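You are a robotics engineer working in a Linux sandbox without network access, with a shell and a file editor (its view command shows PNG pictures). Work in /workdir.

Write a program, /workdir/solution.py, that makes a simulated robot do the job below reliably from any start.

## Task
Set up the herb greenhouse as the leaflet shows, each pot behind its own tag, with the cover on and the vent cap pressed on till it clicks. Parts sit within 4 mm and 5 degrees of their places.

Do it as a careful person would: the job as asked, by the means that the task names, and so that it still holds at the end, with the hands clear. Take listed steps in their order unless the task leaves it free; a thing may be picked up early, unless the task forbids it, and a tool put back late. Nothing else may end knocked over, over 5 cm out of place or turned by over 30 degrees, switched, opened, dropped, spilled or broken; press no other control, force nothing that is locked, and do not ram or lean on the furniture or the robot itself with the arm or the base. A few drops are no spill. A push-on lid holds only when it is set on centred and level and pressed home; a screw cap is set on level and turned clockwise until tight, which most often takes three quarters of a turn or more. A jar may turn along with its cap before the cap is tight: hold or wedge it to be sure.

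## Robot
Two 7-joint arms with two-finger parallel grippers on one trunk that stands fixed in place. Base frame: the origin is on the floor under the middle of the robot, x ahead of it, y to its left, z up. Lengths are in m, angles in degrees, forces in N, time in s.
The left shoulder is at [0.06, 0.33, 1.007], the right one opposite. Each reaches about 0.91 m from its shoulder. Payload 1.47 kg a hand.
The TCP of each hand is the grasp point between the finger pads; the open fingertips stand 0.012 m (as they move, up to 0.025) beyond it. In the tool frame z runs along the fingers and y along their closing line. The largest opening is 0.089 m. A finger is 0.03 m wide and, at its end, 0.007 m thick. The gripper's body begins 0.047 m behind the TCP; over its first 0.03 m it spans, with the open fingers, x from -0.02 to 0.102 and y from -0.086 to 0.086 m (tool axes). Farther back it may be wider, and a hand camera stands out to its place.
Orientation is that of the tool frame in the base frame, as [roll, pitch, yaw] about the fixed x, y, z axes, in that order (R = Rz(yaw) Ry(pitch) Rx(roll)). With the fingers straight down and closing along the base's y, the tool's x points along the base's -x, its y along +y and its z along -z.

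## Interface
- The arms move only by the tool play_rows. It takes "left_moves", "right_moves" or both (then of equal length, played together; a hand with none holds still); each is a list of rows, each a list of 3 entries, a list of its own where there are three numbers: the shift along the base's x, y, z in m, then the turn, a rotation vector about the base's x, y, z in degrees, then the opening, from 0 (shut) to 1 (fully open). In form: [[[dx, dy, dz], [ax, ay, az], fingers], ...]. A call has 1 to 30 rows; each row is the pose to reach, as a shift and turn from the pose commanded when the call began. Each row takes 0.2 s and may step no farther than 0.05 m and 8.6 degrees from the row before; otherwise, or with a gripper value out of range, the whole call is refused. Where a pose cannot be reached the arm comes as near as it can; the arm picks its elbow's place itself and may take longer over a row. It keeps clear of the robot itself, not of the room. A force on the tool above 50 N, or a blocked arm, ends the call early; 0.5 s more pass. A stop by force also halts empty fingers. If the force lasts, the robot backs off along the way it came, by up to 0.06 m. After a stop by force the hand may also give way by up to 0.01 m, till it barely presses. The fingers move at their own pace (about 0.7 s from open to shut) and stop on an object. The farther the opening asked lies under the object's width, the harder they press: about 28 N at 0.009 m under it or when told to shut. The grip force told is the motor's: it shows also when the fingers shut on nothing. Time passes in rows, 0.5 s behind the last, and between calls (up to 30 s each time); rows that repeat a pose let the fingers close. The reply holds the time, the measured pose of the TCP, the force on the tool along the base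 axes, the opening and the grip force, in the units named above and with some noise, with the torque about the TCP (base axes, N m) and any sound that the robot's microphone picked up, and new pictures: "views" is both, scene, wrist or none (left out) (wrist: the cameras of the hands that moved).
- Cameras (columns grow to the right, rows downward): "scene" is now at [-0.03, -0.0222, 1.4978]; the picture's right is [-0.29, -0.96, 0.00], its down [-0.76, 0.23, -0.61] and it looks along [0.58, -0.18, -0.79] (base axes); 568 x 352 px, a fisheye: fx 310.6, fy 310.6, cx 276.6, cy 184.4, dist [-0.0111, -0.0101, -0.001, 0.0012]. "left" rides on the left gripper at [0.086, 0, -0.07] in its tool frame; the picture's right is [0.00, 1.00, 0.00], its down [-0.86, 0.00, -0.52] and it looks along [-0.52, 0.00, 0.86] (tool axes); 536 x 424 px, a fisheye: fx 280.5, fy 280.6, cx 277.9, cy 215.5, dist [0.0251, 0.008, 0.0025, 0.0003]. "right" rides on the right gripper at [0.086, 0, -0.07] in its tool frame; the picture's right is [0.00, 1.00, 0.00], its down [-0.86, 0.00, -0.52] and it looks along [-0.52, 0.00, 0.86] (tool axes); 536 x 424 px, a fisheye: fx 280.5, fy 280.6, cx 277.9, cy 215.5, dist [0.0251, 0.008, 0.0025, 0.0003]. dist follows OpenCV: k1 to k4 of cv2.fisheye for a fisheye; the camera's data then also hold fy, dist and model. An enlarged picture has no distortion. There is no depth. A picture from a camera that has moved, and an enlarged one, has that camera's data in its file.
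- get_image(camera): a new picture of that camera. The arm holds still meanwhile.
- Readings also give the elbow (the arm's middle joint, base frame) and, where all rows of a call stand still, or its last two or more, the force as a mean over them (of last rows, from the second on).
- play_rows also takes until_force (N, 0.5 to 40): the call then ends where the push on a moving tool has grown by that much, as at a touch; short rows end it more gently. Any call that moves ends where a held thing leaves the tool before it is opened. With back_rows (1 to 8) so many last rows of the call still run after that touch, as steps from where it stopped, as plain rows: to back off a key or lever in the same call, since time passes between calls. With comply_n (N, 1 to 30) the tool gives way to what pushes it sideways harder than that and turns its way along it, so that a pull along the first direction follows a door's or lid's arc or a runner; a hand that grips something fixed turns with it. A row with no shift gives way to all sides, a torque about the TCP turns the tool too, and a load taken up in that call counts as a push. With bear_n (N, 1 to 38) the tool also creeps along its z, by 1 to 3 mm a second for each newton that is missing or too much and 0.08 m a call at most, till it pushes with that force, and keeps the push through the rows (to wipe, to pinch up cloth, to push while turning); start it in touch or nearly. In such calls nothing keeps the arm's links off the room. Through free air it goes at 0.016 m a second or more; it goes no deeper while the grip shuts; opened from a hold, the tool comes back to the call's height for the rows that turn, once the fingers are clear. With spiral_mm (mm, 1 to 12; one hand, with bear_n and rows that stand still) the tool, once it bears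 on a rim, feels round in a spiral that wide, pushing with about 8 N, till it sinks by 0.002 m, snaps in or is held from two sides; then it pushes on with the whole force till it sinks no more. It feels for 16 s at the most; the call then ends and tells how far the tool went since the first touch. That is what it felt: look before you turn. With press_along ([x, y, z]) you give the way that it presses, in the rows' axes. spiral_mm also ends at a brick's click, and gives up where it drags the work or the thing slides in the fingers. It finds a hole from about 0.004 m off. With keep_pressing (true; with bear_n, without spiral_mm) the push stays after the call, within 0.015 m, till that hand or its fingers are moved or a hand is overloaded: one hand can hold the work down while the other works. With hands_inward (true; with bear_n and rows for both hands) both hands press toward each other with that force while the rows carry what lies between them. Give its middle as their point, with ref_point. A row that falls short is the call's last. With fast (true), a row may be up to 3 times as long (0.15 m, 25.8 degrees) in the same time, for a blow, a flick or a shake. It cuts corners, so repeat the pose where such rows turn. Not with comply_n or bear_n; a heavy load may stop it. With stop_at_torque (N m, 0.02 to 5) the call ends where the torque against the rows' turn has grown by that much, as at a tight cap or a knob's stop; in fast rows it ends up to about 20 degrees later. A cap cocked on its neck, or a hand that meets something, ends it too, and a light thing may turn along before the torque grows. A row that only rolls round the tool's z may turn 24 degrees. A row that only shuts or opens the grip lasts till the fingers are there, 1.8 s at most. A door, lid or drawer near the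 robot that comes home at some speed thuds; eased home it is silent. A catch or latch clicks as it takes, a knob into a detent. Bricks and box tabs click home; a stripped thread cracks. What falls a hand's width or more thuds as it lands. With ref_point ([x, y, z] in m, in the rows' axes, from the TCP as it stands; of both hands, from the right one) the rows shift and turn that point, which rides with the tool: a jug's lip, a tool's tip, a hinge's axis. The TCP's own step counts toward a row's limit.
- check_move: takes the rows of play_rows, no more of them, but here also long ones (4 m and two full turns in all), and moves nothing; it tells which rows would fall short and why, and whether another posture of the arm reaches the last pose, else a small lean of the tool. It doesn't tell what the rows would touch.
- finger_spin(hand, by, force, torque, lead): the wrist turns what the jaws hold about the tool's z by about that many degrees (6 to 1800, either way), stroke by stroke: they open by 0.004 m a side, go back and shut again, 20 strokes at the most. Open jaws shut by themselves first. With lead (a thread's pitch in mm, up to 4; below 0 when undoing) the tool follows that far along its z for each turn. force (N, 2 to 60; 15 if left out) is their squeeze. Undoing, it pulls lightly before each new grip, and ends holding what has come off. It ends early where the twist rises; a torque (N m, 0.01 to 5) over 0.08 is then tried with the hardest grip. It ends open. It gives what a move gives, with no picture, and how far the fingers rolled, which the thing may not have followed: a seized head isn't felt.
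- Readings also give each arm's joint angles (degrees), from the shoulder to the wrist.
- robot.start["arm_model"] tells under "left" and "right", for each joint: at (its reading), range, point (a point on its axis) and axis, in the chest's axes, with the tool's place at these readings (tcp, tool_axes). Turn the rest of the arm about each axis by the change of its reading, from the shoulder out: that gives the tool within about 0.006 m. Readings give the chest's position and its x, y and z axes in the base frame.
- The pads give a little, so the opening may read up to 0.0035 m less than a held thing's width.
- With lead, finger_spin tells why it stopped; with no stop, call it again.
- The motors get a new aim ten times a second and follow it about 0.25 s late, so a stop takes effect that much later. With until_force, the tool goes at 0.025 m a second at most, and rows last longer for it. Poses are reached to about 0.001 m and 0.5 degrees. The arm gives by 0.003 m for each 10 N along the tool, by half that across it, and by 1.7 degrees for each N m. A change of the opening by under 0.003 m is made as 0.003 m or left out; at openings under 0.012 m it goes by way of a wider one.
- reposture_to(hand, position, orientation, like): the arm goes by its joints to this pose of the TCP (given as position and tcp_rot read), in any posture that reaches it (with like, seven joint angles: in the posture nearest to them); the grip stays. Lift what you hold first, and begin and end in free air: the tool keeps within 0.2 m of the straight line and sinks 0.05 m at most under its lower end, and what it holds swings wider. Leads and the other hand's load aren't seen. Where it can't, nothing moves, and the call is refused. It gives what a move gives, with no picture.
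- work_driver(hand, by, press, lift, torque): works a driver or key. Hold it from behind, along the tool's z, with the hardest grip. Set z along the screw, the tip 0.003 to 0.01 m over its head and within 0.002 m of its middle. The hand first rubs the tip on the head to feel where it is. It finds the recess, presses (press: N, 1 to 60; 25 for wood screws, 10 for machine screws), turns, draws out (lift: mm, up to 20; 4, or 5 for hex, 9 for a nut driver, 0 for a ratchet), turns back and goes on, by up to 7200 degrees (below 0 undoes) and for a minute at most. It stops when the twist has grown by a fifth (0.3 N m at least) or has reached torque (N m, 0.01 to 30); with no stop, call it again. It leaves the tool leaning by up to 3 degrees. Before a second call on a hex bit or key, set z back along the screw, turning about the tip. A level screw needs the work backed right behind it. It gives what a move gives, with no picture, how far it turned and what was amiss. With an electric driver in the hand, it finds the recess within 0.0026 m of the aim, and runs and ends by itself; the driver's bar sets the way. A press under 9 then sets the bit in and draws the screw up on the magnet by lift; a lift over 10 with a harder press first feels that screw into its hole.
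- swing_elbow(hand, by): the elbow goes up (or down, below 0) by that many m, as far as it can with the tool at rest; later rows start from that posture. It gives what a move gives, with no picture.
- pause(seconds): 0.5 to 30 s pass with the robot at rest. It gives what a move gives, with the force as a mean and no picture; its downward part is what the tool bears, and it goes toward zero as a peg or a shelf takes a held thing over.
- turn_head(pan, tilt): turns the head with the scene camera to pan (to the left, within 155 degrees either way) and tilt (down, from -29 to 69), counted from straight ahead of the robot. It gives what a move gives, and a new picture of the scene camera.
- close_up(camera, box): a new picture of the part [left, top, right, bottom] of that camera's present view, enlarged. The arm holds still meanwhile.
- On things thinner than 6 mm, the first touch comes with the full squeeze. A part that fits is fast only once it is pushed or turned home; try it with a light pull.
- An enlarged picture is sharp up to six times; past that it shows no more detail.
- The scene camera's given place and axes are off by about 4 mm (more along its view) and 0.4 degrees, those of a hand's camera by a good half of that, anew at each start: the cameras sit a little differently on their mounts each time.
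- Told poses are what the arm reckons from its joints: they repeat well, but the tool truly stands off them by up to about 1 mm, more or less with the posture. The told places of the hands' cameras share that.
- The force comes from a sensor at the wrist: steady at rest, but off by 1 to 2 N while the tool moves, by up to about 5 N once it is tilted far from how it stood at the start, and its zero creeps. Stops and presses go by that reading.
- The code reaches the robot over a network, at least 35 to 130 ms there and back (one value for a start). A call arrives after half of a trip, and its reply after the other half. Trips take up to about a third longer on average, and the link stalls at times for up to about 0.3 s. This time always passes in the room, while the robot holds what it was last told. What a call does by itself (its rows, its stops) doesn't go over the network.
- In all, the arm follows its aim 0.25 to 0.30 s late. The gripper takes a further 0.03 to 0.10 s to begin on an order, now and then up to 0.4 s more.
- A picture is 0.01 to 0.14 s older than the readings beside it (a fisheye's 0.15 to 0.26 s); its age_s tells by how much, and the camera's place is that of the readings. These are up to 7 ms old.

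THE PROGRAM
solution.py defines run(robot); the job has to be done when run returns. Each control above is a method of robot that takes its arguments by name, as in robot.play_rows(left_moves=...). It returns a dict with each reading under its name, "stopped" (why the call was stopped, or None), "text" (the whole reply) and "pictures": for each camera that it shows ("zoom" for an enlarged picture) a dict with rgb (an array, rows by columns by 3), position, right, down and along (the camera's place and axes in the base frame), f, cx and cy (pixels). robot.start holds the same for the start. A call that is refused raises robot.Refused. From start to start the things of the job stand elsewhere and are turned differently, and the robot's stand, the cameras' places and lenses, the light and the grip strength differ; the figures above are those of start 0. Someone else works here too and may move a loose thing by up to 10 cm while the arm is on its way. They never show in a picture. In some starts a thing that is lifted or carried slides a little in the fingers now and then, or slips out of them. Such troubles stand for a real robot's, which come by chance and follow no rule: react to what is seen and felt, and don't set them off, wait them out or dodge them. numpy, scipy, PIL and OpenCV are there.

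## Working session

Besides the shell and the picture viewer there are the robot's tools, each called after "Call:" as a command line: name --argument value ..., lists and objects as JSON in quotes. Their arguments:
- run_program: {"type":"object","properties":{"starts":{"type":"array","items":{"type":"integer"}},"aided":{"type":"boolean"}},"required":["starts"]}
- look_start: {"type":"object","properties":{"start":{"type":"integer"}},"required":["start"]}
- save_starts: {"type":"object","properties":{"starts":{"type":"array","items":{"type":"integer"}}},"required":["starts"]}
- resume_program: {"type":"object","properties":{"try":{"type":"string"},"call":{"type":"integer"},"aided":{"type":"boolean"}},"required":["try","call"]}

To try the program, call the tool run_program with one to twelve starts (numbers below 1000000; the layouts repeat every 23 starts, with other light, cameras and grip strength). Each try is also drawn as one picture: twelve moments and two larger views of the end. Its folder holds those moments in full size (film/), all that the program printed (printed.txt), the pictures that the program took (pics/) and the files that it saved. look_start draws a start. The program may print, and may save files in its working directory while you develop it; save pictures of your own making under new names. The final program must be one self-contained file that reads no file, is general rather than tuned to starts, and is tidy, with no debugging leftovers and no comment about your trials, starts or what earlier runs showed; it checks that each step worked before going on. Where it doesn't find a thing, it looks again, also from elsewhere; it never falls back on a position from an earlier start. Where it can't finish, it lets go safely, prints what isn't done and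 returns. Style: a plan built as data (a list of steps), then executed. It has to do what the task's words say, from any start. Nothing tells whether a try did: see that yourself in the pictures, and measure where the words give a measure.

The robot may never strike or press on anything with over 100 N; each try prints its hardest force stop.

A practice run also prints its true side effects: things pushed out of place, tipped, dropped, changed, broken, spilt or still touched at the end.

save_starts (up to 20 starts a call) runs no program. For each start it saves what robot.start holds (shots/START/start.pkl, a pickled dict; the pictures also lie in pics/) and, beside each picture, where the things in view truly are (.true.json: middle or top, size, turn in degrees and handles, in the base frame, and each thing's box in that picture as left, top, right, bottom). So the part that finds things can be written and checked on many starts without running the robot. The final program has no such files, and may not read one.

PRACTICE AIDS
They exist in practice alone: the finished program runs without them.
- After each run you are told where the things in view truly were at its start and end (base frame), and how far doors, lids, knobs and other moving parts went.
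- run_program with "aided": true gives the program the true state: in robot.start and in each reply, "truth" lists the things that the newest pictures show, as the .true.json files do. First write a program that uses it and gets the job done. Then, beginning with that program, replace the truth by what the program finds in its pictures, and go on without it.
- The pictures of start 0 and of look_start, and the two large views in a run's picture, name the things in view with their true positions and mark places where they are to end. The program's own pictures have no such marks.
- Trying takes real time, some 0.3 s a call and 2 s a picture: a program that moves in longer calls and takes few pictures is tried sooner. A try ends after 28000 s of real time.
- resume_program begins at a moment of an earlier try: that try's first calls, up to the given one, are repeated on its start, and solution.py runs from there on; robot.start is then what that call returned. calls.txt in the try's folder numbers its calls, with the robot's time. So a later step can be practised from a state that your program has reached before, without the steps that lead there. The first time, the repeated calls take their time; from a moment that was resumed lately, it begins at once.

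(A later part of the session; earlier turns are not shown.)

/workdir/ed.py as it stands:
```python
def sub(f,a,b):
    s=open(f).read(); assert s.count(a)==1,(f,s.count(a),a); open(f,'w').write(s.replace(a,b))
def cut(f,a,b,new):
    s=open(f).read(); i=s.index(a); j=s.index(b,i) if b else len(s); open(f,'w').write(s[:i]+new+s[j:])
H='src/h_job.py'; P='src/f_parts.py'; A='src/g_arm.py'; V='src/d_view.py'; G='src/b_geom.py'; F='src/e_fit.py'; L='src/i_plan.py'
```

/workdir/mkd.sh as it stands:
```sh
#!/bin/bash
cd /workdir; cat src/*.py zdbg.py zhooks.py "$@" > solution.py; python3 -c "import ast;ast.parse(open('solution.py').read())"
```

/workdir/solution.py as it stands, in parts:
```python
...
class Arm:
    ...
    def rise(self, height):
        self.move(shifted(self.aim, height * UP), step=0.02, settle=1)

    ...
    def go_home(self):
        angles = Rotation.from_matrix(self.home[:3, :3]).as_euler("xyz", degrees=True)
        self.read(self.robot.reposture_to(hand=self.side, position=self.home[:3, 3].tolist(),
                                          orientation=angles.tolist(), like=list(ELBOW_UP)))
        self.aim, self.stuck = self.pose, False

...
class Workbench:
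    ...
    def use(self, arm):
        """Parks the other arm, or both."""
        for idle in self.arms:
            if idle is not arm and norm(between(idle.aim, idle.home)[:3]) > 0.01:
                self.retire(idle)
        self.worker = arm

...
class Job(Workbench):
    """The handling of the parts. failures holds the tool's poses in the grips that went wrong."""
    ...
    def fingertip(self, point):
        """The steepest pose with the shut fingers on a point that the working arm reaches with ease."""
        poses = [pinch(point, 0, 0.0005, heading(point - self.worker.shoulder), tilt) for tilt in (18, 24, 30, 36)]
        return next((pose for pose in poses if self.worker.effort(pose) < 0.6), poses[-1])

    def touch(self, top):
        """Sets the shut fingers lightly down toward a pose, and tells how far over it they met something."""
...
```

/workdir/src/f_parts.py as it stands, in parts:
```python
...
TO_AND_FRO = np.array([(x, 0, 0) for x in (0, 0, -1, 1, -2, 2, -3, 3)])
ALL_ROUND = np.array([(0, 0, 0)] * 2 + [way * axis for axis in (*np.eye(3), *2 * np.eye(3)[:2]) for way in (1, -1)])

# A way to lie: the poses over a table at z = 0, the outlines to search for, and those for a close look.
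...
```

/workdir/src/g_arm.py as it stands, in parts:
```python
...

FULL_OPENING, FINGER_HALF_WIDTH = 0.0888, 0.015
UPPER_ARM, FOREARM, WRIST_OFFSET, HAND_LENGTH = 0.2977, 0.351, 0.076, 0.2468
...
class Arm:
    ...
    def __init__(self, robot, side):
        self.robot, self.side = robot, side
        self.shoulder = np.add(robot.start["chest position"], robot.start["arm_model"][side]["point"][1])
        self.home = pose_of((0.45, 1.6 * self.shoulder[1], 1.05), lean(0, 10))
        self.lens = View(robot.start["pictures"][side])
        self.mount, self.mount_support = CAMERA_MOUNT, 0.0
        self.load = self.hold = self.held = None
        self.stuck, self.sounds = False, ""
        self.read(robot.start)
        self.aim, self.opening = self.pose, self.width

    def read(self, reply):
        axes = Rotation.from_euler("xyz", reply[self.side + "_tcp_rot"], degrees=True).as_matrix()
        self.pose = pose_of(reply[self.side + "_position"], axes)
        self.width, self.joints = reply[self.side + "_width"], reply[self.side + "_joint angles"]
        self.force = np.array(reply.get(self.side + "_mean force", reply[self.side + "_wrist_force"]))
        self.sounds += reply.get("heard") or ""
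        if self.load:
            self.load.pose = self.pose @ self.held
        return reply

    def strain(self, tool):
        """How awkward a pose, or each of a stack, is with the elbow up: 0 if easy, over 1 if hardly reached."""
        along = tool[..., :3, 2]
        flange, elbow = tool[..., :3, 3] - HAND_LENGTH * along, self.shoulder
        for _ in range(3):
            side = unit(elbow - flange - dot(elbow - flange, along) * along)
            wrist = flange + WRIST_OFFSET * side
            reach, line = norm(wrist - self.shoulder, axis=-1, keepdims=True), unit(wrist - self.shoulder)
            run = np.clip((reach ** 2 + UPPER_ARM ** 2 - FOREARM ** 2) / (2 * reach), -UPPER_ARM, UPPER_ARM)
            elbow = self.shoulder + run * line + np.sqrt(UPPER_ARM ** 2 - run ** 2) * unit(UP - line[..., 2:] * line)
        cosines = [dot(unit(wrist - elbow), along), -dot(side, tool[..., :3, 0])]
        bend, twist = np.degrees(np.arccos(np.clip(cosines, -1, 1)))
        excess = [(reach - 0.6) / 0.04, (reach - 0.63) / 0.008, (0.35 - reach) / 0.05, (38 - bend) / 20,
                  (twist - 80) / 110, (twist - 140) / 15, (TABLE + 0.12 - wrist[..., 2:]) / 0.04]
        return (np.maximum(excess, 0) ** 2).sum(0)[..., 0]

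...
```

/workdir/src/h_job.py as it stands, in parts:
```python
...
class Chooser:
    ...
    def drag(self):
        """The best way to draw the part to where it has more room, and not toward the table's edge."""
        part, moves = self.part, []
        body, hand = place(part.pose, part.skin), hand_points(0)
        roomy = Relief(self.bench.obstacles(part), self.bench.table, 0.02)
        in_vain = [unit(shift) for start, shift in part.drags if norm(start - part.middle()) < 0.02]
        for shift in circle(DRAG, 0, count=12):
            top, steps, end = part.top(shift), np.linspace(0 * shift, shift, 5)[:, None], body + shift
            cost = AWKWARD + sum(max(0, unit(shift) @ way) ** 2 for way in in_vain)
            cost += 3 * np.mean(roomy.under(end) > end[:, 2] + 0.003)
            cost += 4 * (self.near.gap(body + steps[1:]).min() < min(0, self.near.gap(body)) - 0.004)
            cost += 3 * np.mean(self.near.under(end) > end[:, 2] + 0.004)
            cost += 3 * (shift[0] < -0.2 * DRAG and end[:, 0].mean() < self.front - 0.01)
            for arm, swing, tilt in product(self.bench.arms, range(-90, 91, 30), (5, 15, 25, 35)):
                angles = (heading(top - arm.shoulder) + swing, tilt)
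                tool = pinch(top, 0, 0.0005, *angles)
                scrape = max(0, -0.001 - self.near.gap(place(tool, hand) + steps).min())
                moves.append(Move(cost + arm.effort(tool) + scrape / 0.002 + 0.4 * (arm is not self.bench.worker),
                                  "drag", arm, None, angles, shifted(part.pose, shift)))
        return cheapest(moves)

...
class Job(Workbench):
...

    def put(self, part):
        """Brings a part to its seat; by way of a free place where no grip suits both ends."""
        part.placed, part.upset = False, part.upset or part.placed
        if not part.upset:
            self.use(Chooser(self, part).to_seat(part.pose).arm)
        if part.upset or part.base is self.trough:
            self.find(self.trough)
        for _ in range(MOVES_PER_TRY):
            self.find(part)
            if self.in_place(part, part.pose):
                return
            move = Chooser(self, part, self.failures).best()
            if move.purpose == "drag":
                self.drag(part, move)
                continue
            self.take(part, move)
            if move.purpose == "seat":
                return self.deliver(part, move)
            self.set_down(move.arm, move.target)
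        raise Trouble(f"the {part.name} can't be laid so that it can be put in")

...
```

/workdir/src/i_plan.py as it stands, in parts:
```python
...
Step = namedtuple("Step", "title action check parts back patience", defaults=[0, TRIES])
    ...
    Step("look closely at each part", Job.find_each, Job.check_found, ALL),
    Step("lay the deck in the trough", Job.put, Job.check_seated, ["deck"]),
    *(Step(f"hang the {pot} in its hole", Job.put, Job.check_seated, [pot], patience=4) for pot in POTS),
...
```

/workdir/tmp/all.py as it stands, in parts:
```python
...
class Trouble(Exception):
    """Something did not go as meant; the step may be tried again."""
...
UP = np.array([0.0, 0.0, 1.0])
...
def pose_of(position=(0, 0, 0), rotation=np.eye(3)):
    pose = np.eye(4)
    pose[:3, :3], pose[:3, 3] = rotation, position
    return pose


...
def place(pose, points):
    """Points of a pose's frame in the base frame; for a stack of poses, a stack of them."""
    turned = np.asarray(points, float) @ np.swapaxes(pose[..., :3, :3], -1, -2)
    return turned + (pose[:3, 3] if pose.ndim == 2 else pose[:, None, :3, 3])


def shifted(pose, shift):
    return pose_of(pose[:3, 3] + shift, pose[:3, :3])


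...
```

View /workdir/tmp/m.png

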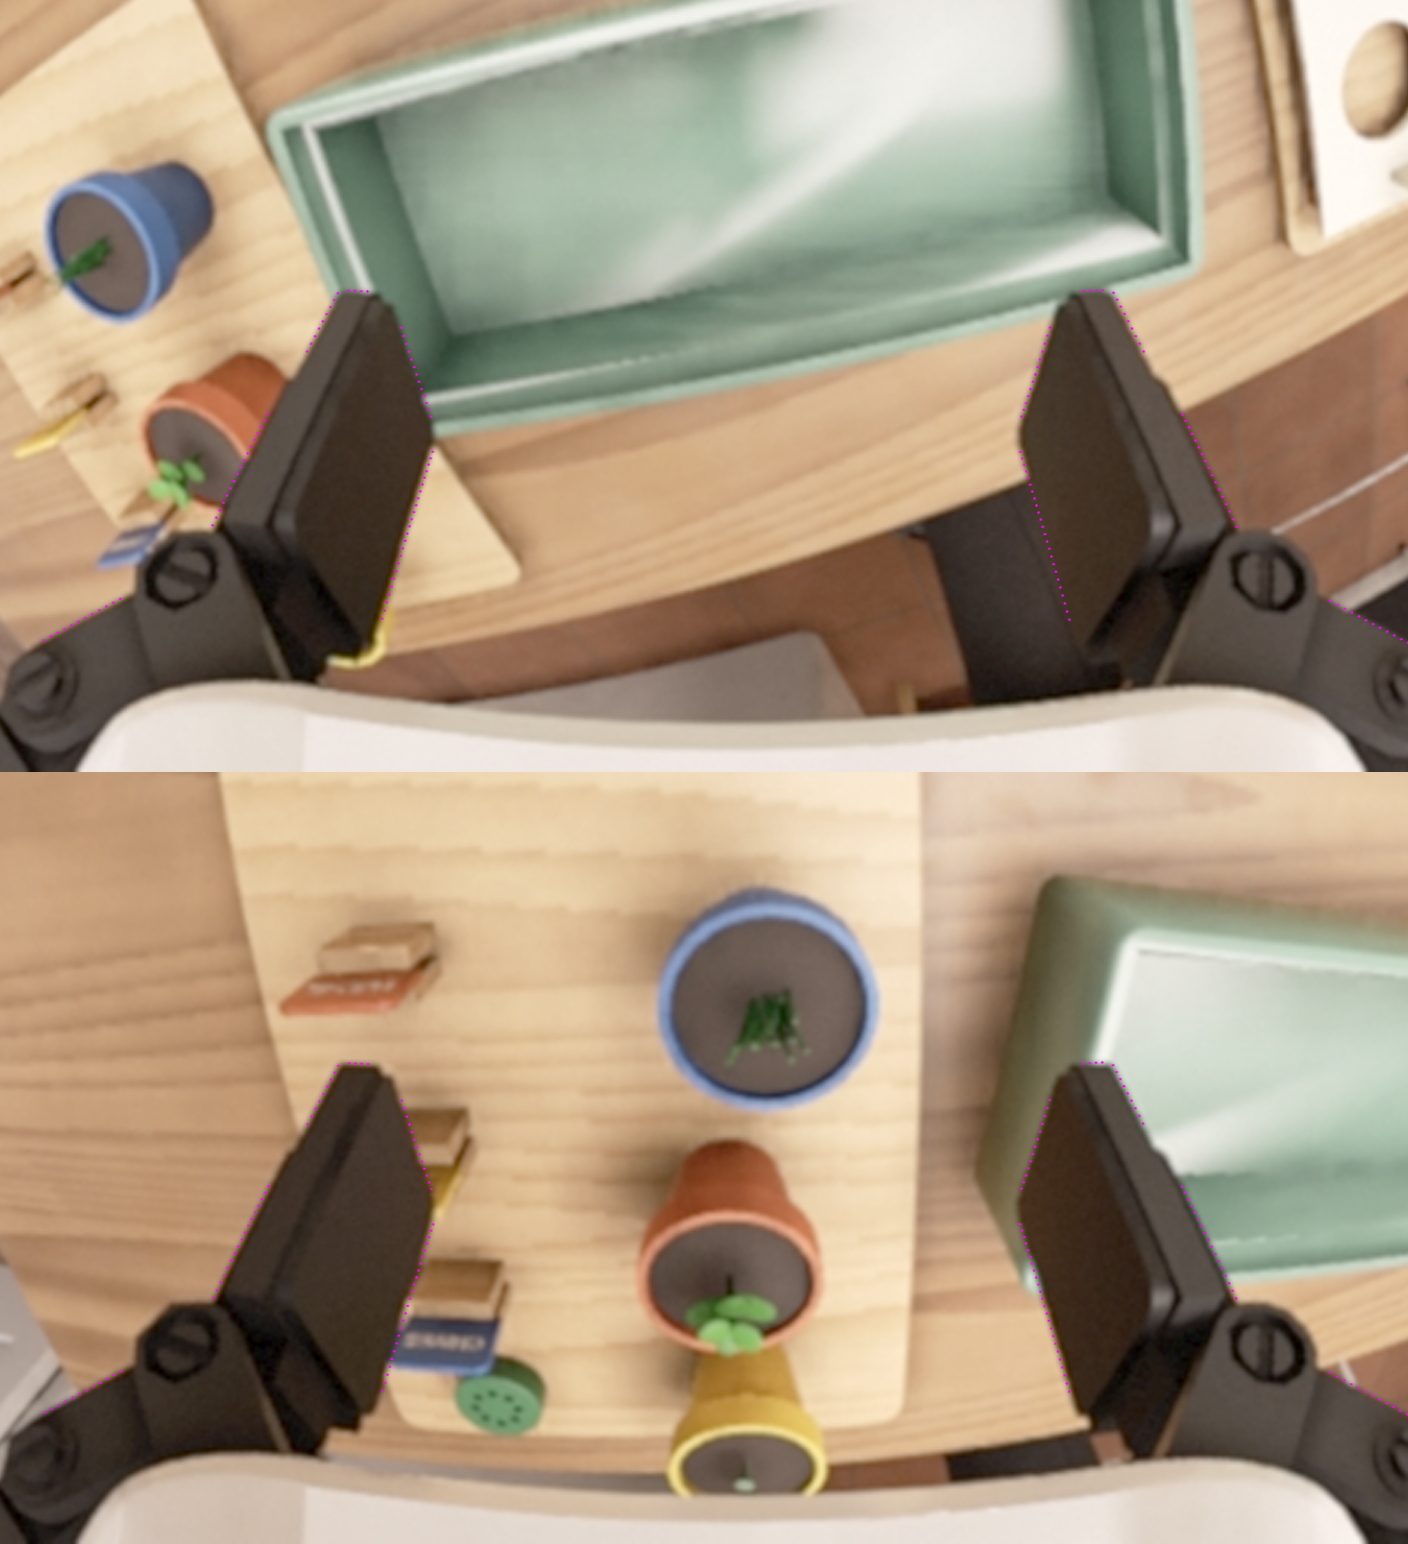

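```bash
cd /workdir && cat mkres.py; cat > ztouch.py <<'E'
def run(robot):
    job = Job(robot)
    for arm in job.arms:
        arm.go_home()
    for arm in job.arms:
        job.use(arm)
        for p in [(0.58, 0.05, 0.74), (0.58, 0.15 if arm.side == 'left' else -0.05, 0.74)]:
            print(arm.side, p, round(1000 * job.touch(job.fingertip(np.array(p))), 2), arm.force)
            arm.rise(0.05)
E
cat src/*.py ztouch.py > solution.py
```

```text
"""mkres.py RUN CALL PART [LAST]: builds a debug solution that goes on from a moment of a try, with PART upset."""
import sys, subprocess
from t import *
run,call,name=sys.argv[1],int(sys.argv[2]),sys.argv[3]
last=sys.argv[4] if len(sys.argv)>4 else name
V,M=store(run)
order=['deck',*POTS,*TAGS,'cover','cap']
first={n:[m[2] for m in M if m[0]=='search '+n and 11<m[1]<40][0].tolist() for n in ['trough']+order}
now=[m[2] for m in M if m[0] in('closer '+name,'search '+name) and m[1]>call][0].tolist()
am={s:{'point':np.array(Fake.start['arm_model'][s]['point']).tolist()} for s in('left','right')}
open('zres.py','w').write(f'''
FIRST={first}; NOW={now}; AM={am}; NAME={name!r}; ORDER={order}; LAST={last!r}
_jinit = Job.__init__
def jinit(self, robot):
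    st = dict(robot.start); st.setdefault('arm_model', AM); st.setdefault('chest position', [0, 0, 1.007])
    st['pictures'] = {{s: robot.get_image(camera=s)['pictures'][s] for s in ('left', 'right')}}
    robot.start = st; _jinit(self, robot); P = self.parts
    for n, p in FIRST.items(): self.note(P[n], np.array(p))
    for h, y in zip(HERBS, BAYS):
        for k in ('pot', 'tag'): P[h + ' ' + k].seat[1, 3] = y
    for n in ORDER[:ORDER.index(NAME)]: P[n].pose = P[n].seat_pose(); P[n].placed = True
    self.trough.height_known = True; P[NAME].upset = True; P[NAME].pose = np.array(NOW)
    self.worker = max(self.arms, key=lambda a: a.pose[0, 3]); self.worker.rise(0.03)
Job.__init__ = jinit
idx = [i for i, s in enumerate(PLAN) if list(s.parts) == [NAME]][0]; end = [i for i, s in enumerate(PLAN) if list(s.parts) == [LAST]][-1]
PLAN[:] = [s._replace(back=0) if i == 0 else s for i, s in enumerate(PLAN[idx:end + 1])]
''')
subprocess.run(['./mkd.sh','zres.py'])
```

Call:
run_program --starts '[140,141,142]' --aided true

```text
start 140: the program ran to its end; ended at 55 s after 24 calls; force stops 0; side effects: none; picture: runs/047_start140/film.png
truly, at the start (base frame, m): herb trough middle [0.693, 0.056, 0.771], turned -100.0 degrees; pot deck middle [0.706, -0.203, 0.777], turned -2.0 degrees; basil pot middle [0.675, 0.29, 0.789], turned -90.0 degrees; basil tag middle [0.765, 0.39, 0.775], turned -90.0 degrees; chives pot middle [0.76, 0.275, 0.789], turned -4.0 degrees; chives tag middle [0.635, 0.39, 0.775], turned -90.0 degrees; sage pot middle [0.585, 0.29, 0.789], turned 10.0 degrees; sage tag middle [0.7, 0.39, 0.775], turned -90.0 degrees; clear cover middle [0.702, -0.334, 0.798], turned -2.0 degrees; vent cap middle [0.575, 0.39,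 0.757], turned -90.0 degrees; left herb greenhouse board middle [0.69, 0.335, 0.758], turned -90.0 degrees
truly, at the end (base frame, m): herb trough middle [0.693, 0.056, 0.771], turned -100.0 degrees; pot deck middle [0.706, -0.203, 0.777], turned -2.0 degrees; basil pot middle [0.675, 0.29, 0.789], turned -90.0 degrees; basil tag middle [0.765, 0.39, 0.775], turned -90.0 degrees; chives pot middle [0.76, 0.275, 0.789], turned -4.0 degrees; chives tag middle [0.635, 0.39, 0.775], turned -90.0 degrees; sage pot middle [0.585, 0.29, 0.789], turned 10.0 degrees; sage tag middle [0.7, 0.39, 0.775], turned -90.0 degrees; clear cover middle [0.702, -0.334, 0.798], turned -2.0 degrees; vent cap middle [0.575, 0.39, 0.757], turned -90.0 degrees; right herb greenhouse board middle [0.704, -0.268, 0.751], turned -92.0 degrees; herb greenhouse leaflet middle [0.97, 0.05, 0.873], turned -90.0 degrees; left herb greenhouse board middle [0.69, 0.335, 0.758], turned -90.0 degrees
left (0.58, 0.05, 0.74) 2.99 [ 0.1 -0.1  0.1]
left (0.58, 0.15, 0.74) 2.99 [0.  0.2 0. ]
right (0.58, 0.05, 0.74) 0.29 [-0.8  0.5  0.2]
right (0.58, -0.05, 0.74) 0.19 [-0.6  0.5  0.6]

start 141: the program ran to its end; ended at 56 s after 24 calls; force stops 0; side effects: none; picture: runs/047_start141/film.png
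truly, at the start (base frame, m): herb trough middle [0.696, -0.007, 0.771], turned -101.0 degrees; pot deck middle [0.676, -0.257, 0.777], turned 4.0 degrees; basil pot middle [0.677, 0.241, 0.789], turned -92.0 degrees; basil tag middle [0.771, 0.338, 0.775], turned -92.0 degrees; chives pot middle [0.767, 0.238, 0.789], turned -42.0 degrees; chives tag middle [0.641, 0.342, 0.775], turned -92.0 degrees; sage pot middle [0.587, 0.244, 0.789], turned 8.0 degrees; sage tag middle [0.706, 0.34, 0.775], turned -92.0 degrees; clear cover middle [0.684, -0.388, 0.798], turned 4.0 degrees; vent cap middle [0.58, 0.344, 0.757], turned -92.0 degrees
truly, at the end (base frame, m): herb trough middle [0.696, -0.007, 0.771], turned -101.0 degrees; pot deck middle [0.676, -0.257, 0.777], turned 4.0 degrees; basil pot middle [0.677, 0.241, 0.789], turned -92.0 degrees; basil tag middle [0.771, 0.338, 0.775], turned -92.0 degrees; chives pot middle [0.767, 0.238, 0.789], turned -42.0 degrees; chives tag middle [0.641, 0.342, 0.775], turned -92.0 degrees; sage pot middle [0.587, 0.244, 0.789], turned 8.0 degrees; sage tag middle [0.706, 0.34, 0.775], turned -92.0 degrees; clear cover middle [0.684, -0.388, 0.798], turned 4.0 degrees; vent cap middle [0.58, 0.344, 0.757], turned -92.0 degrees; right herb greenhouse board middle [0.68, -0.322, 0.751], turned -86.0 degrees; left herb greenhouse board middle [0.693, 0.286, 0.758], turned -92.0 degrees; herb greenhouse leaflet middle [0.976, -0.018, 0.873], turned -88.0 degrees
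left (0.58, 0.05, 0.74) -0.51 [-0.3 -0.2  0.3]
left (0.58, 0.15, 0.74) -0.31 [ 0.  -0.3  0.2]
right (0.58, 0.05, 0.74) 1.79 [-0.5  0.1  0.3]
right (0.58, -0.05, 0.74) 1.89 [-0.3  0.3  0.3]

start 142: the program ran to its end; ended at 54 s after 24 calls; force stops 0; side effects: none; picture: runs/047_start142/film.png
truly, at the start (base frame, m): herb trough middle [0.704, -0.011, 0.771], turned -91.0 degrees; pot deck middle [0.701, -0.259, 0.777], turned -7.0 degrees; basil pot middle [0.682, 0.243, 0.789], turned -85.0 degrees; basil tag middle [0.764, 0.35, 0.775], turned -85.0 degrees; chives pot middle [0.771, 0.25, 0.789], turned -35.0 degrees; chives tag middle [0.634, 0.339, 0.775], turned -85.0 degrees; sage pot middle [0.577, 0.226, 0.789], turned 135.0 degrees; sage tag middle [0.699, 0.345, 0.775], turned -85.0 degrees; clear cover middle [0.685, -0.389, 0.798], turned -7.0 degrees; vent cap middle [0.574, 0.335, 0.757], turned -85.0 degrees; right herb greenhouse board middle [0.693, -0.324, 0.751], turned -97.0 degrees
truly, at the end (base frame, m): herb trough middle [0.704, -0.011, 0.771], turned -91.0 degrees; pot deck middle [0.701, -0.259, 0.777], turned -7.0 degrees; basil pot middle [0.682, 0.243, 0.789], turned -85.0 degrees; basil tag middle [0.764, 0.35, 0.775], turned -85.0 degrees; chives pot middle [0.771, 0.25, 0.789], turned -35.0 degrees; chives tag middle [0.634, 0.339, 0.775], turned -85.0 degrees; sage pot middle [0.577, 0.226, 0.789], turned 136.0 degrees; sage tag middle [0.699, 0.345, 0.775], turned -85.0 degrees; clear cover middle [0.685, -0.389, 0.798], turned -7.0 degrees; vent cap middle [0.574, 0.335, 0.757], turned -85.0 degrees; right herb greenhouse board middle [0.693, -0.324, 0.751], turned -97.0 degrees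; left herb greenhouse board middle [0.693, 0.289, 0.758], turned -85.0 degrees; herb greenhouse leaflet middle [0.975, 0.02, 0.873], turned -91.0 degrees
left (0.58, 0.05, 0.74) 0.69 [0.5 0.6 0.3]
left (0.58, 0.15, 0.74) 2.89 [0.6 0.5 0.1]
right (0.58, 0.05, 0.74) 0.49 [-0.3 -0.1  0.4]
right (0.58, -0.05, 0.74) 0.49 [-0.5  0.   0.5]
```

```bash
cd /workdir; awk '/=== PUT deck/{f=1} /=== PUT sage pot/{f=0} f' runs/046_start143/log.txt | cut -c1-160 | grep -v trim; echo; awk '/=== PUT deck/{f=1} /=== PUT sage pot/{f=0} f' runs/046_start120/log.txt | cut -c1-160 | grep -v trim | grep -v ' play [2-6] '
```

```text
[ 31  56.6] === PUT deck
[ 32  63.4]  . l play 23 [ 450.   527.9 1049.7] w 0.0888 g 0.1 F [-0.5  0.2 -0.2] [-24 -15  -5 122   4  65 -30]  
[ 33  64.3]  . l repo 0 [ 450.1  527.7 1049.8] w 0.0888 g 0.0 F [-0.6  0.   0. ] [-28 -15  -1 122   5  65 -31]  
[ 34  69.3]  . r play 22 [677.6  92.1 937.7] w 0.0888 g 0.1 F [0.1 0.3 0. ] [ 16  40  25  79 -26  35  14]  
[ 35  69.3]  calibrate 0.96 [-0.4  3.4 -1.  -0.2  0.1 -0. ]
[ 36  69.3]  search trough 0.92 rest 0 [705.2 110.5 740. ] y6.0 t0.0 | err [-0.8 -1.5  0. ] yaw 0.0 true tilt 0
[ 37  72.6]  . r play 12 [ 703.1 -146.8  941. ] w 0.0888 g 0.1 F [-0.1  0.1  0.1] [ -1  31  22  86 -14  50   9]  
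[ 38  72.6]  search deck 1.00 rest 0 [ 695.3 -152.6  765. ] y87.1 t0.0 | err [-0.7  0.4  0. ] yaw 0.1 true tilt 0
[ 38  72.6]  TAKE deck seat 0.27 r [87.1 20.   0.   0. ] -> [705.2 110.5 793.7] y6.0 t0.0
[ 39  77.7]   . r play 15 [ 693.9 -189.1  845. ] w 0.0401 g 0.1 F [-0.1  0.2  0.2] [-24  48  43  84 -13  54 -73]  
[ 40  77.7]  take deck sup 0.97 seen 0.98 moved [ 0.6 -0.5  0.   0.   0.   0. ] | err [-0.2 -0.1  0. ] yaw 0.1 true tilt 0
[ 40  77.7]     check sup 1.00 seen 0.97
[ 41  81.5]  . r play 15 [ 693.7 -190.5  794.4] w 0.0401 g 0.0 F [0.3 0.3 0.1] [-23  52  40  85 -15  49 -73]  
[ 42  82.7]  . r play 2 [ 694.  -190.6  794.6] w 0.024 g 24.8 F [-0.5 -0.3  0.9] [-23  52  40  85 -15  49 -73]  
[ 43  84.3]  . r play 5 [ 693.8 -190.4  825.2] w 0.024 g 24.6 F [ 0.1  0.4 -0.9] [-23  50  42  84 -14  52 -73]  
[ 44  90.9]  . r play 30 [628.  102.5 873. ] w 0.024 g 25.1 F [ 0.1  0.1 -1.3] [ 35  42   6  77 -22  46  46]  
[ 45  90.9]  load(1) deck sup 0.96 seen 0.96 moved [-0.1 -0.   0.6  0.   0.1  0. ] | err [-0.8  0.5  0.1] yaw 0.2 true tilt 0
[ 45  90.9]  trough trough sup 0.87 seen 0.43 moved [-0.9  0.1  0.   0.   0.   0. ] | err [-1.7 -1.4  0. ] yaw 0.0 true tilt 0
[ 46  93.2]  . r play 8 [667.7 105.9 872.7] w 0.024 g 24.6 F [ 0.1  0.1 -0.9] [ 34  51   7  63 -20  51  42]  
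[ 47  95.2]  . r play 7 [667.6 107.1 847.8] w 0.024 g 24.7 F [ 0.4  0.2 -1. ] [ 34  52   6  64 -21  48  43]  
[ 48  95.2]  load(1) deck sup 0.93 seen 0.96 moved [-0.1  0.  -0.  -0.  -0.1 -0. ] | err [-0.3  0.2 -0.2] yaw 0.2 true tilt 0
[ 49  97.3]  . r play 7 [668.5 106.3 837.4] w 0.024 g 25.0 F [ 0.3  0.4 -0.9] [ 35  53   6  64 -21  47  44]  
[ 50  98.3]   . r play 2 [668.5 106.3 837.2] w 0.024 g 25.2 F [ 0.2  0.3 -0.9] [ 35  53   6  64 -21  47  44]  
[ 51  99.3]   . r play 2 [668.6 106.1 837.9] w 0.024 g 24.9 F [ 0.4  0.3 -1. ] [ 35  53   6  64 -21  47  44]  
[ 52 100.3]   . r play 2 [668.2 107.1 837.7] w 0.024 g 24.8 F [ 0.1  0.2 -1.1] [ 34  53   6  64 -21  47  43]  
[ 53 101.3]   . r play 2 [668.2 107.1 837.9] w 0.024 g 24.8 F [ 0.2  0.4 -0.9] [ 34  53   6  64 -21  47  43]  
[ 54 103.0]  . r play 13 [667.8 106.2 832. ] w 0.024 g 25.2 F [ 0.1  0.2 -0.1] [ 35  54   6  65 -21  47  44] stopped in row 6 (right hand): the force on the too
[ 55 103.0]  load(1) deck sup 0.86 seen 0.96 moved [-0.1 -0.1 -0.1 -0.5  0.1 -0.1] | err [-1.2  0.2 -0. ] yaw 0.2 true tilt 1
[ 56 104.6]  . r play 4 [667.7 106.3 847.7] w 0.024 g 25.0 F [ 0.1  0.1 -1.3] [ 34  52   6  65 -20  48  43]  
[ 57 106.4]  . r play 6 [668.4 106.3 847.6] w 0.024 g 24.1 F [ 0.2  0.2 -1.2] [ 34  52   6  64 -20  48  43]  
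[ 58 106.4]  load(1) deck sup 0.93 seen 0.96 moved [ 0.1  0.   0.1 -0.  -0.   0. ] | err [-0.6  0.2  0.4] yaw -0.3 true tilt 0
[ 59 108.3]  . r play 6 [667.9 106.2 837.5] w 0.024 g 25.1 F [ 0.2  0.2 -1. ] [ 34  52   6  66 -20  46  43]  
[ 60 110.0]  . r play 13 [667.8 105.9 833.9] w 0.024 g 24.8 F [ 0.2 -0.2  0.6] [ 34  53   6  66 -21  46  44] stopped in row 6 (right hand): the force on the too
[ 61 111.3]  . r play 4 [667.8 106.3 847.5] w 0.024 g 24.7 F [ 0.3  0.4 -1.1] [ 34  52   6  66 -20  47  43]  
[ 62 113.1]  . r play 6 [669.  106.5 846.9] w 0.024 g 24.8 F [ 0.1  0.4 -1.1] [ 34  52   6  65 -20  47  43]  
[ 63 113.1]  load(1) deck sup 0.92 seen 0.96 moved [-0. -0. -0.  0.  0. -0.] | err [-0.9  0.8  0. ] yaw 0.2 true tilt 0
[ 64 115.0]  . r play 6 [669.1 106.7 838.2] w 0.024 g 24.6 F [ 0.4  0.2 -1. ] [ 34  53   6  65 -20  46  44]  
[ 65 116.0]   . r play 2 [669.1 106.6 837.9] w 0.024 g 24.5 F [ 0.2  0.4 -1. ] [ 34  53   6  65 -20  46  44]  
[ 66 117.0]   . r play 2 [667.9 106.6 837.4] w 0.024 g 24.8 F [ 0.2  0.2 -1. ] [ 35  53   6  65 -20  46  43]  
[ 67 118.0]   . r play 2 [668.9 106.7 838.2] w 0.024 g 25.2 F [ 0.1  0.3 -1. ] [ 34  53   6  65 -20  46  43]  
[ 68 119.6]  . r play 13 [669.  106.3 833.5] w 0.024 g 24.9 F [ 0.   0.2 -0.7] [ 34  53   6  65 -20  46  43] stopped in row 6 (right hand): the force on the too
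[ 69 119.6]  load(1) deck sup 0.93 seen 0.96 moved [-0.1 -0.1 -0.2 -0.4  0.1  0. ] | err [-1.   0.4  0.3] yaw 0.0 true tilt 0
[ 70 121.1]  . r play 4 [668.8 106.5 848.4] w 0.024 g 25.2 F [ 0.3  0.3 -1.1] [ 34  52   6  65 -20  47  43]  
[ 71 122.9]  . r play 6 [667.9 106.  847.6] w 0.024 g 24.8 F [ 0.3  0.2 -0.9] [ 34  52   6  65 -20  47  43]  
[ 72 122.9]  load(1) deck sup 0.97 seen 0.96 moved [ 0.1  0.   0.1  0.1 -0.1 -0. ] | err [-1.   0.2  0.5] yaw 0.1 true tilt 0
[ 73 125.0]  . r play 6 [666.9 105.9 837.9] w 0.024 g 24.8 F [ 0.3  0.3 -1. ] [ 34  52   6  67 -20  45  44]  
[ 74 126.6]  . r play 13 [667.  106.5 834.4] w 0.024 g 25.3 F [1.3 1.2 0.2] [ 35  52   6  67 -20  45  44] stopped in row 5 (right hand): the force on the tool c
[ 75 128.0]  . r play 4 [666.1 106.2 847.6] w 0.024 g 24.8 F [ 0.3  0.3 -1. ] [ 34  51   6  67 -20  46  43]  
[ 76 129.8]  . r play 6 [668.  106.5 847.4] w 0.024 g 24.9 F [ 0.2  0.3 -0.8] [ 34  52   6  66 -20  46  43]  
[ 77 129.8]  load(1) deck sup 0.91 seen 0.96 moved [ 0.   0.1 -0.   0.2  0.   0. ] | err [-0.8 -0.1  0.5] yaw 0.1 true tilt 1
[ 78 131.7]  . r play 6 [668.1 107.1 837.7] w 0.024 g 24.8 F [ 0.3  0.2 -0.8] [ 34  53   6  65 -20  46  43]  
[ 79 133.3]  . r play 13 [668.2 107.1 833.5] w 0.024 g 25.2 F [ 0.4  0.1 -0.3] [ 35  53   5  65 -20  46  43] stopped in row 5 (right hand): the force on the too
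[ 80 133.3]  load(1) deck sup 0.88 seen 0.96 moved [-0.1 -0.1 -0.1 -0.1  0.1 -0. ] | err [-0.8  0.1  0.3] yaw -0.0 true tilt 0
[ 81 134.8]  . r play 4 [668.  107.2 847.9] w 0.024 g 25.2 F [ 0.3  0.2 -1. ] [ 35  52   6  65 -20  48  43]  
[ 82 136.6]  . r play 6 [668.3 105.8 848.2] w 0.024 g 24.9 F [ 0.4  0.3 -0.9] [ 34  52   6  65 -20  47  43]  
[ 83 136.6]  load(1) deck sup 0.97 seen 0.96 moved [ 0.1  0.   0.1  0.1 -0.2 -0. ] | err [-0.6 -0.1  0.1] yaw -0.0 true tilt 0
[ 84 138.7]  . r play 7 [667.7 105.6 837.6] w 0.024 g 24.6 F [ 0.2  0.3 -0.8] [ 34  52   6  67 -20  45  43]  
[ 85 140.4]  . r play 13 [667.7 105.6 834.2] w 0.024 g 24.4 F [ 0.6  0.6 -0.2] [ 35  53   5  66 -20  45  43] stopped in row 5 (right hand): the force on the too
[ 86 141.8]  . r play 4 [667.6 106.  847.9] w 0.024 g 24.9 F [ 0.1  0.5 -1.1] [ 34  52   6  66 -19  46  43]  
[ 87 143.5]  . r play 6 [667.7 105.9 847.7] w 0.024 g 24.2 F [ 0.4  0.6 -1.1] [ 34  52   6  66 -19  46  42]  
[ 88 143.5]  load(1) deck sup 0.94 seen 0.96 moved [-0.  0. -0. -0.  0.  0.] | err [-1.2  0.3  0.6] yaw 0.2 true tilt 0
[ 89 145.5]  . r play 6 [668.5 106.3 838. ] w 0.024 g 24.4 F [ 0.3  0.5 -0.8] [ 35  53   6  65 -20  46  43]  
[ 90 146.4]   . r play 2 [668.4 106.3 837.5] w 0.024 g 24.8 F [ 0.3  0.1 -0.8] [ 35  53   6  65 -20  46  43]  
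[ 91 147.4]   . r play 2 [667.6 106.  837.3] w 0.024 g 24.6 F [ 0.   0.  -1.5] [ 34  53   6  66 -20  46  42]  
[ 92 148.6]   . r play 2 [667.8 106.2 837.2] w 0.024 g 25.0 F [ 0.2  0.1 -1. ] [ 35  52   5  66 -20  45  43]  
[ 93 150.3]  . r play 13 [668.2 105.9 833.1] w 0.024 g 24.7 F [0.5 0.2 0.2] [ 35  53   5  66 -20  45  43] stopped in row 6 (right hand): the force on the tool c
[ 94 150.3]  load(1) deck sup 0.95 seen 0.96 moved [-0.1 -0.  -0.1 -0.3  0.1  0. ] | err [-0.7  0.1  0. ] yaw 0.1 true tilt 1
[ 95 151.9]  . r play 4 [667.8 106.  847.9] w 0.024 g 24.7 F [ 0.4  0.2 -1.2] [ 35  52   5  66 -20  46  43]  
[ 96 153.7]  . r play 6 [667.7 106.4 847.5] w 0.024 g 24.6 F [ 0.4  0.2 -1.1] [ 34  52   6  66 -19  46  43]  
[ 97 153.7]  load(1) deck sup 0.96 seen 0.96 moved [ 0.1 -0.   0.1  0.1 -0.1 -0. ] | err [-1.1 -0.2  0.5] yaw 0.1 true tilt 0
[ 98 155.6]  . r play 6 [668.4 106.4 837.9] w 0.024 g 24.7 F [ 0.4  0.4 -1. ] [ 35  52   5  66 -20  45  43]  
[ 99 156.6]   . r play 2 [668.5 106.5 837.8] w 0.024 g 24.8 F [ 0.2  0.3 -0.9] [ 35  53   5  65 -20  46  44]  
[100 157.5]   . r play 2 [668.2 106.4 838. ] w 0.024 g 25.1 F [ 0.2  0.2 -0.8] [ 35  53   5  66 -19  45  43]  
[101 159.2]  . r play 13 [668.2 106.3 834.3] w 0.024 g 25.0 F [ 0.8  0.1 -0.1] [ 35  53   5  66 -20  45  43] stopped in row 6 (right hand): the force on the too
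[102 160.6]  . r play 4 [667.9 106.3 847.5] w 0.024 g 24.9 F [ 0.4  0.1 -1.1] [ 35  52   5  66 -19  46  43]  
[103 162.4]  . r play 6 [668.9 106.6 847.8] w 0.024 g 24.6 F [ 0.1 -0.1 -1.2] [ 35  52   5  65 -19  46  43]  
[104 162.4]  load(1) deck sup 0.96 seen 0.96 moved [-0. -0. -0. -0.  0.  0.] | err [-1.   0.7  0.7] yaw -0.3 true tilt 0
[105 164.5]  . r play 7 [669.8 105.7 837. ] w 0.024 g 24.5 F [ 0.4  0.4 -1. ] [ 34  53   5  66 -19  45  42]  
[106 165.5]   . r play 2 [670.1 106.8 838.6] w 0.024 g 24.7 F [ 0.5  0.2 -1.2] [ 35  53   5  65 -19  46  43]  
[107 166.5]   . r play 2 [669.5 106.1 838. ] w 0.024 g 24.9 F [ 0.4  0.2 -1. ] [ 34  52   5  66 -20  45  43]  
[108 167.5]   . r play 2 [669.5 106.1 837.8] w 0.024 g 25.5 F [-0.1  0.4 -1.1] [ 34  53   5  65 -19  46  43]  
[109 169.2]  . r play 13 [669.7 106.3 834.3] w 0.024 g 25.1 F [0.4 0.3 0. ] [ 35  53   5  65 -19  46  43] stopped in row 5 (right hand): the force on the tool c
[110 170.6]  . r play 4 [669.2 106.1 847.6] w 0.024 g 25.2 F [ 0.2  0.2 -0.8] [ 35  52   5  65 -19  47  43]  
[111 172.3]  . r play 6 [666.9 105.5 847.8] w 0.024 g 25.0 F [ 0.3  0.2 -1. ] [ 35  51   5  67 -19  46  43]  
[112 172.3]  load(1) deck sup 0.95 seen 0.96 moved [ 0. -0.  0.  0. -0. -0.] | err [-0.9 -0.  -0.1] yaw 0.3 true tilt 0
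[113 174.4]  . r play 7 [666.1 106.2 837.6] w 0.024 g 24.8 F [ 0.5  0.3 -0.8] [ 35  52   5  66 -19  46  43]  
[114 175.4]   . r play 2 [666.1 106.2 837.7] w 0.024 g 25.2 F [ 0.4  0.5 -0.7] [ 35  52   5  66 -19  46  43]  
[115 176.4]   . r play 2 [667.3 106.3 837.5] w 0.024 g 24.8 F [ 0.4  0.3 -0.9] [ 35  52   5  67 -20  45  43]  
[116 177.4]   . r play 2 [666.  106.  838.3] w 0.024 g 25.0 F [ 0.4  0.4 -1. ] [ 35  52   5  67 -20  45  43]  
[117 178.4]   . r play 2 [667.  106.6 837.5] w 0.024 g 24.8 F [ 0.3  0.2 -0.9] [ 35  53   5  66 -19  46  43]  
[118 180.0]  . r play 13 [667.4 106.4 834.3] w 0.024 g 24.6 F [0.  0.3 0.6] [ 35  53   5  66 -19  46  43] stopped in row 5 (right hand): the force on the tool c
[119 181.4]  . r play 4 [666.4 106.2 847.6] w 0.024 g 25.2 F [ 0.2  0.4 -1.3] [ 35  52   5  66 -19  47  43]  
[120 183.2]  . r play 6 [667.3 107.2 847.8] w 0.024 g 25.3 F [ 0.3  0.3 -1. ] [ 35  52   5  66 -19  46  42]  
[121 183.2]  load(1) deck sup 0.93 seen 0.96 moved [ 0.  -0.   0.1 -0.  -0.1 -0.1] | err [-0.5 -0.4 -0.1] yaw 0.2 true tilt 0
[122 185.3]  . r play 7 [667.8 107.5 837.3] w 0.024 g 25.2 F [ 0.5  0.3 -0.7] [ 35  53   5  66 -19  45  43]  
[123 188.0]  . r play 13 [668.1 107.4 822.2] w 0.024 g 24.9 F [-0.1  0.1  0.6] [ 35  54   5  66 -19  44  43] stopped in row 11 (right hand): the force on the to
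[123 188.0]  let go deck over seat [ 0.1  1.3 -0.5]
[124 189.2]   . r play 2 [668.  107.3 822. ] w 0.0355 g 0.1 F [0.2 0.4 0.1] [ 35  54   5  66 -19  44  43]  
[125 191.0]   . r play 6 [667.9 107.7 872.3] w 0.0355 g 0.0 F [0.2 0.  0. ] [ 35  50   5  64 -18  49  42]  
[126 191.0] seated deck sup 0.97 seen 1.00 moved [-0.1  1.4 -0.8 -0.2  0.3  0.2] | err [-0.8  0.9 -0.1] yaw 0.2 true tilt 0

[ 30  55.3] === PUT deck
[ 31  62.0]  . l play 23 [ 449.9  527.9 1049.6] w 0.0888 g 0.1 F [-0.4  0.  -0.2] [-23 -15  -6 121   4  65 -30]  
[ 32  62.9]  . l repo 0 [ 449.8  527.8 1049.6] w 0.0888 g 0.1 F [-0.3 -0.1  0.3] [-27 -15  -2 121   5  65 -31]  
[ 33  67.9]  . r play 22 [677.5  92.4 936.7] w 0.0888 g 0.1 F [ 0.   0.2 -0.4] [ 16  40  25  80 -26  34  15]  
[ 34  67.9]  calibrate 0.91 [ 2.6 -0.6 -6.4 -0.   0.1  0.1]
[ 35  67.9]  search trough 0.98 rest 0 [706.  110.7 740. ] y6.0 t0.0 | err [-0.  -1.3  0. ] yaw -0.0 true tilt 0
[ 36  71.2]  . r play 12 [ 703.2 -151.9  933.9] w 0.0888 g 0.0 F [-0.2  0.2 -0.3] [ -2  31  22  87 -15  49   8]  
[ 37  71.2]  search deck 1.00 rest 1 [ 695.5 -153.2  765. ] y87.0 t0.0 | err [-0.5 -0.2  0. ] yaw 0.0 true tilt 0
[ 37  71.2]  TAKE deck seat 0.28 r [87. 25.  0.  0.] -> [706.  110.7 793.7] y6.0 t0.0
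[ 38  76.2]   . r play 15 [ 693.3 -190.9  844. ] w 0.04 g 0.0 F [ 0.1  0.1 -0.2] [-28  50  47  85 -12  52 -75]  
[ 39  76.2]  take deck sup 0.99 seen 0.98 moved [ 0.3 -0.4 -0.   0.   0.   0. ] | err [-0.2 -0.6 -0. ] yaw 0.1 true tilt 0
[ 39  76.2]     check sup 0.98 seen 0.97
[ 40  79.7]  . r play 14 [ 694.  -190.8  795.7] w 0.04 g 0.1 F [-0.9 -0.3  1.9] [-27  54  44  86 -13  48 -76] stopped in row 14 (right hand): the force on the t
[ 44  90.7]  . r play 30 [629.  103.1 875.5] w 0.024 g 28.1 F [-0.3 -0.2 -1.2] [ 42  40  -2  83 -21  38  49]  
[ 45  90.7]  load(1) deck sup 0.99 seen 0.96 moved [-0.2  0.   0.3  0.   0.2  0.1] | err [0.1 0.1 0.8] yaw 0.2 true tilt 0
[ 45  90.7]  trough trough sup 0.90 seen 0.42 moved [-0.8  0.5  0.   0.   0.   0.1] | err [-0.8 -0.8  0. ] yaw 0.1 true tilt 0
[ 46  93.0]  . r play 8 [668.5 106.4 874.8] w 0.024 g 28.0 F [-0.4  0.2 -1.4] [ 39  47  -1  71 -19  42  45]  
[ 47  95.0]  . r play 7 [668.8 106.7 850. ] w 0.024 g 27.7 F [-0.4  0.2 -1.1] [ 39  49  -2  72 -20  39  46]  
[ 48  95.0]  load(1) deck sup 0.98 seen 0.96 moved [-0.1 -0.  -0.1  0.  -0.  -0. ] | err [-0.  -0.3  0.5] yaw 0.1 true tilt 0
[ 50  98.7]  . r play 13 [669.  106.8 833.3] w 0.024 g 27.9 F [-0.2 -0.3 -1.2] [ 40  51  -2  71 -20  38  46] stopped in row 7 (right hand): the force on the too
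[ 51  98.7]  load(1) deck sup 0.98 seen 0.96 moved [-0.1 -0.4  0.3 -1.6 -0.1 -0.3] | err [-0.  -0.6 -0.2] yaw -0.4 true tilt 2
[ 54 102.0]  load(1) deck sup 0.98 seen 0.96 moved [ 0.1  0.   0.1  0.1 -0.2 -0. ] | err [-0.  -0.7  0.8] yaw 0.0 true tilt 0
[ 55 104.1]  . r play 7 [669.1 105.9 839.7] w 0.024 g 27.7 F [-0.4  0.  -1.1] [ 38  49  -1  73 -19  36  45]  
[ 56 105.8]  . r play 13 [668.4 106.5 835.2] w 0.0244 g 27.9 F [-0.2 -0.1 -1.2] [ 39  50  -1  73 -19  36  46] stopped in row 6 (right hand): the force on the to
[ 57 105.8]  load(1) deck sup 0.98 seen 0.96 moved [-0.1 -0.5  0.1 -1.4  0.2 -0.4] | err [-0.7 -0.1 -0. ] yaw -0.3 true tilt 1
[ 60 109.1]  load(1) deck sup 0.98 seen 0.96 moved [ 0.   0.   0.1  0.1 -0.2 -0. ] | err [-0.1 -0.3  1. ] yaw -0.3 true tilt 0
[ 61 111.2]  . r play 7 [670.  104.9 839.6] w 0.0244 g 28.1 F [-0.1 -0.2 -1.2] [ 38  49   0  75 -18  34  45]  
[ 66 116.9]  . r play 13 [669.8 106.4 834.6] w 0.0244 g 27.6 F [ 0.   0.1 -1.4] [ 38  50   0  74 -18  35  45] stopped in row 6 (right hand): the force on the to
[ 67 116.9]  load(1) deck sup 0.98 seen 0.96 moved [ 0.2 -0.2  1.   0.3 -1.7 -0.4] | err [-0.5 -1.   0.6] yaw -0.5 true tilt 2
[ 70 120.2]  load(1) deck sup 0.98 seen 0.96 moved [ 0.  0. -0.  0.  0. -0.] | err [-0.4 -0.7  1. ] yaw 0.0 true tilt 0
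[ 71 122.3]  . r play 7 [668.4 105.3 839.1] w 0.0244 g 28.2 F [-0.1  0.1 -1.2] [ 37  49   1  73 -17  37  43]  
[ 73 124.8]  . r play 13 [669.3 105.  835.9] w 0.0244 g 27.9 F [-0.2  0.  -0.6] [ 37  50   1  73 -17  37  43] stopped in row 5 (right hand): the force on the to
[ 76 128.0]  load(1) deck sup 0.97 seen 0.96 moved [-0.  -0.1  0.1 -0.4 -0.1 -0.1] | err [-0.2  0.1  0.1] yaw -0.1 true tilt 1
[ 77 130.1]  . r play 7 [669.9 105.8 839.4] w 0.0244 g 27.6 F [ 0.  -0.2 -1.1] [ 37  50   1  73 -17  37  43]  
[ 80 134.7]  . r play 13 [670.4 105.9 824.4] w 0.0244 g 28.5 F [-0.2  0.  -0.6] [ 37  51   1  73 -17  35  43] stopped in row 10 (right hand): the force on the t
[ 80 134.7]  let go deck over seat [ 0.6  0.3 -0.1]
[ 83 138.0] seated deck sup 0.97 seen 1.00 moved [ 0.2  0.3 -1.1 -0.3  0.4 -0. ] | err [-0.7  0.  -0.4] yaw -0.0 true tilt 0
```

```bash
cd /workdir && cp -r src old/src11 && python3 - <<'E'
exec(open('ed.py').read())
sub(A,'''        self.stuck, self.sounds = False, ""
''','''        self.stuck, self.sounds, self.droop = False, "", 0.0
''')
sub(A,'''        self.pose = pose_of(reply[self.side + "_position"], axes)
''','''        self.pose = pose_of(reply[self.side + "_position"] - self.droop * UP, axes)
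''')
sub(A,'''    def strain(self, tool):''','''    def correct(self, droop):
        """Takes down that the hand is by so much lower than it was thought to be."""
        self.droop += droop
        self.pose, self.aim = shifted(self.pose, -droop * UP), shifted(self.aim, -droop * UP)

    def strain(self, tool):''')
sub(H,'''    def put(self, part):
''','''    def feel_table(self, trough):
        """Each arm reckons its height a little wrongly. Light touches in front of the trough tell by how much."""
        for arm in self.arms:
            self.use(arm)
            for _ in range(3):
                excess = self.touch(self.fingertip(place(trough.pose, (-0.11, 0, 0)))) - TIP_DEPTH
                arm.rise(0.03)
                if abs(arm.droop + excess) > 0.007:
                    raise Trouble("the table is not felt where it should be")
                arm.correct(excess)
                if abs(excess) < 0.001:
                    break

    def put(self, part):
''')
s=open(H).read()
print(s.count('0, 0.0005, '))
s=s.replace('0, 0.0005, ','0, TIP_DEPTH, ')
open(H,'w').write(s)
sub(A,'FULL_OPENING, FINGER_HALF_WIDTH = 0.0888, 0.015','FULL_OPENING, FINGER_HALF_WIDTH, TIP_DEPTH = 0.0888, 0.015, 0.0005')
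sub(L,'''    Step("lay the deck''','''    Step("feel for the table", Job.feel_table, Job.check_found, ["trough"], patience=2),
    Step("lay the deck''')
sub(P,'''ALL_ROUND = np.array([(0, 0, 0)] * 2 + [way * axis for axis in (*np.eye(3), *2 * np.eye(3)[:2]) for way in (1, -1)])
''','''WAYS_ROUND = [*np.eye(3), (0, 2, 0), (2, 0, 0), (1.7, 1.7, 0), (1.7, -1.7, 0), (0, 3.3, 0), (3.3, 0, 0)]
ALL_ROUND = np.array([(0, 0, 0)] * 2 + [np.multiply(way, sign) for way in WAYS_ROUND for sign in (1, -1)])
''')
E
grep -n "TIP_DEPTH" src/*.py; awk 'length>120' src/*.py; ./mkd.sh
```

```text
3
src/g_arm.py:5:FULL_OPENING, FINGER_HALF_WIDTH, TIP_DEPTH = 0.0888, 0.015, 0.0005
src/h_job.py:370:                tool = pinch(top, 0, TIP_DEPTH, *angles)
src/h_job.py:431:        if self.touch(pinch(part.top(shift), 0, TIP_DEPTH, *move.lean)) > 0.006:
src/h_job.py:552:        poses = [pinch(point, 0, TIP_DEPTH, heading(point - self.worker.shoulder), tilt) for tilt in (18, 24, 30, 36)]
src/h_job.py:609:                excess = self.touch(self.fingertip(place(trough.pose, (-0.11, 0, 0)))) - TIP_DEPTH
```

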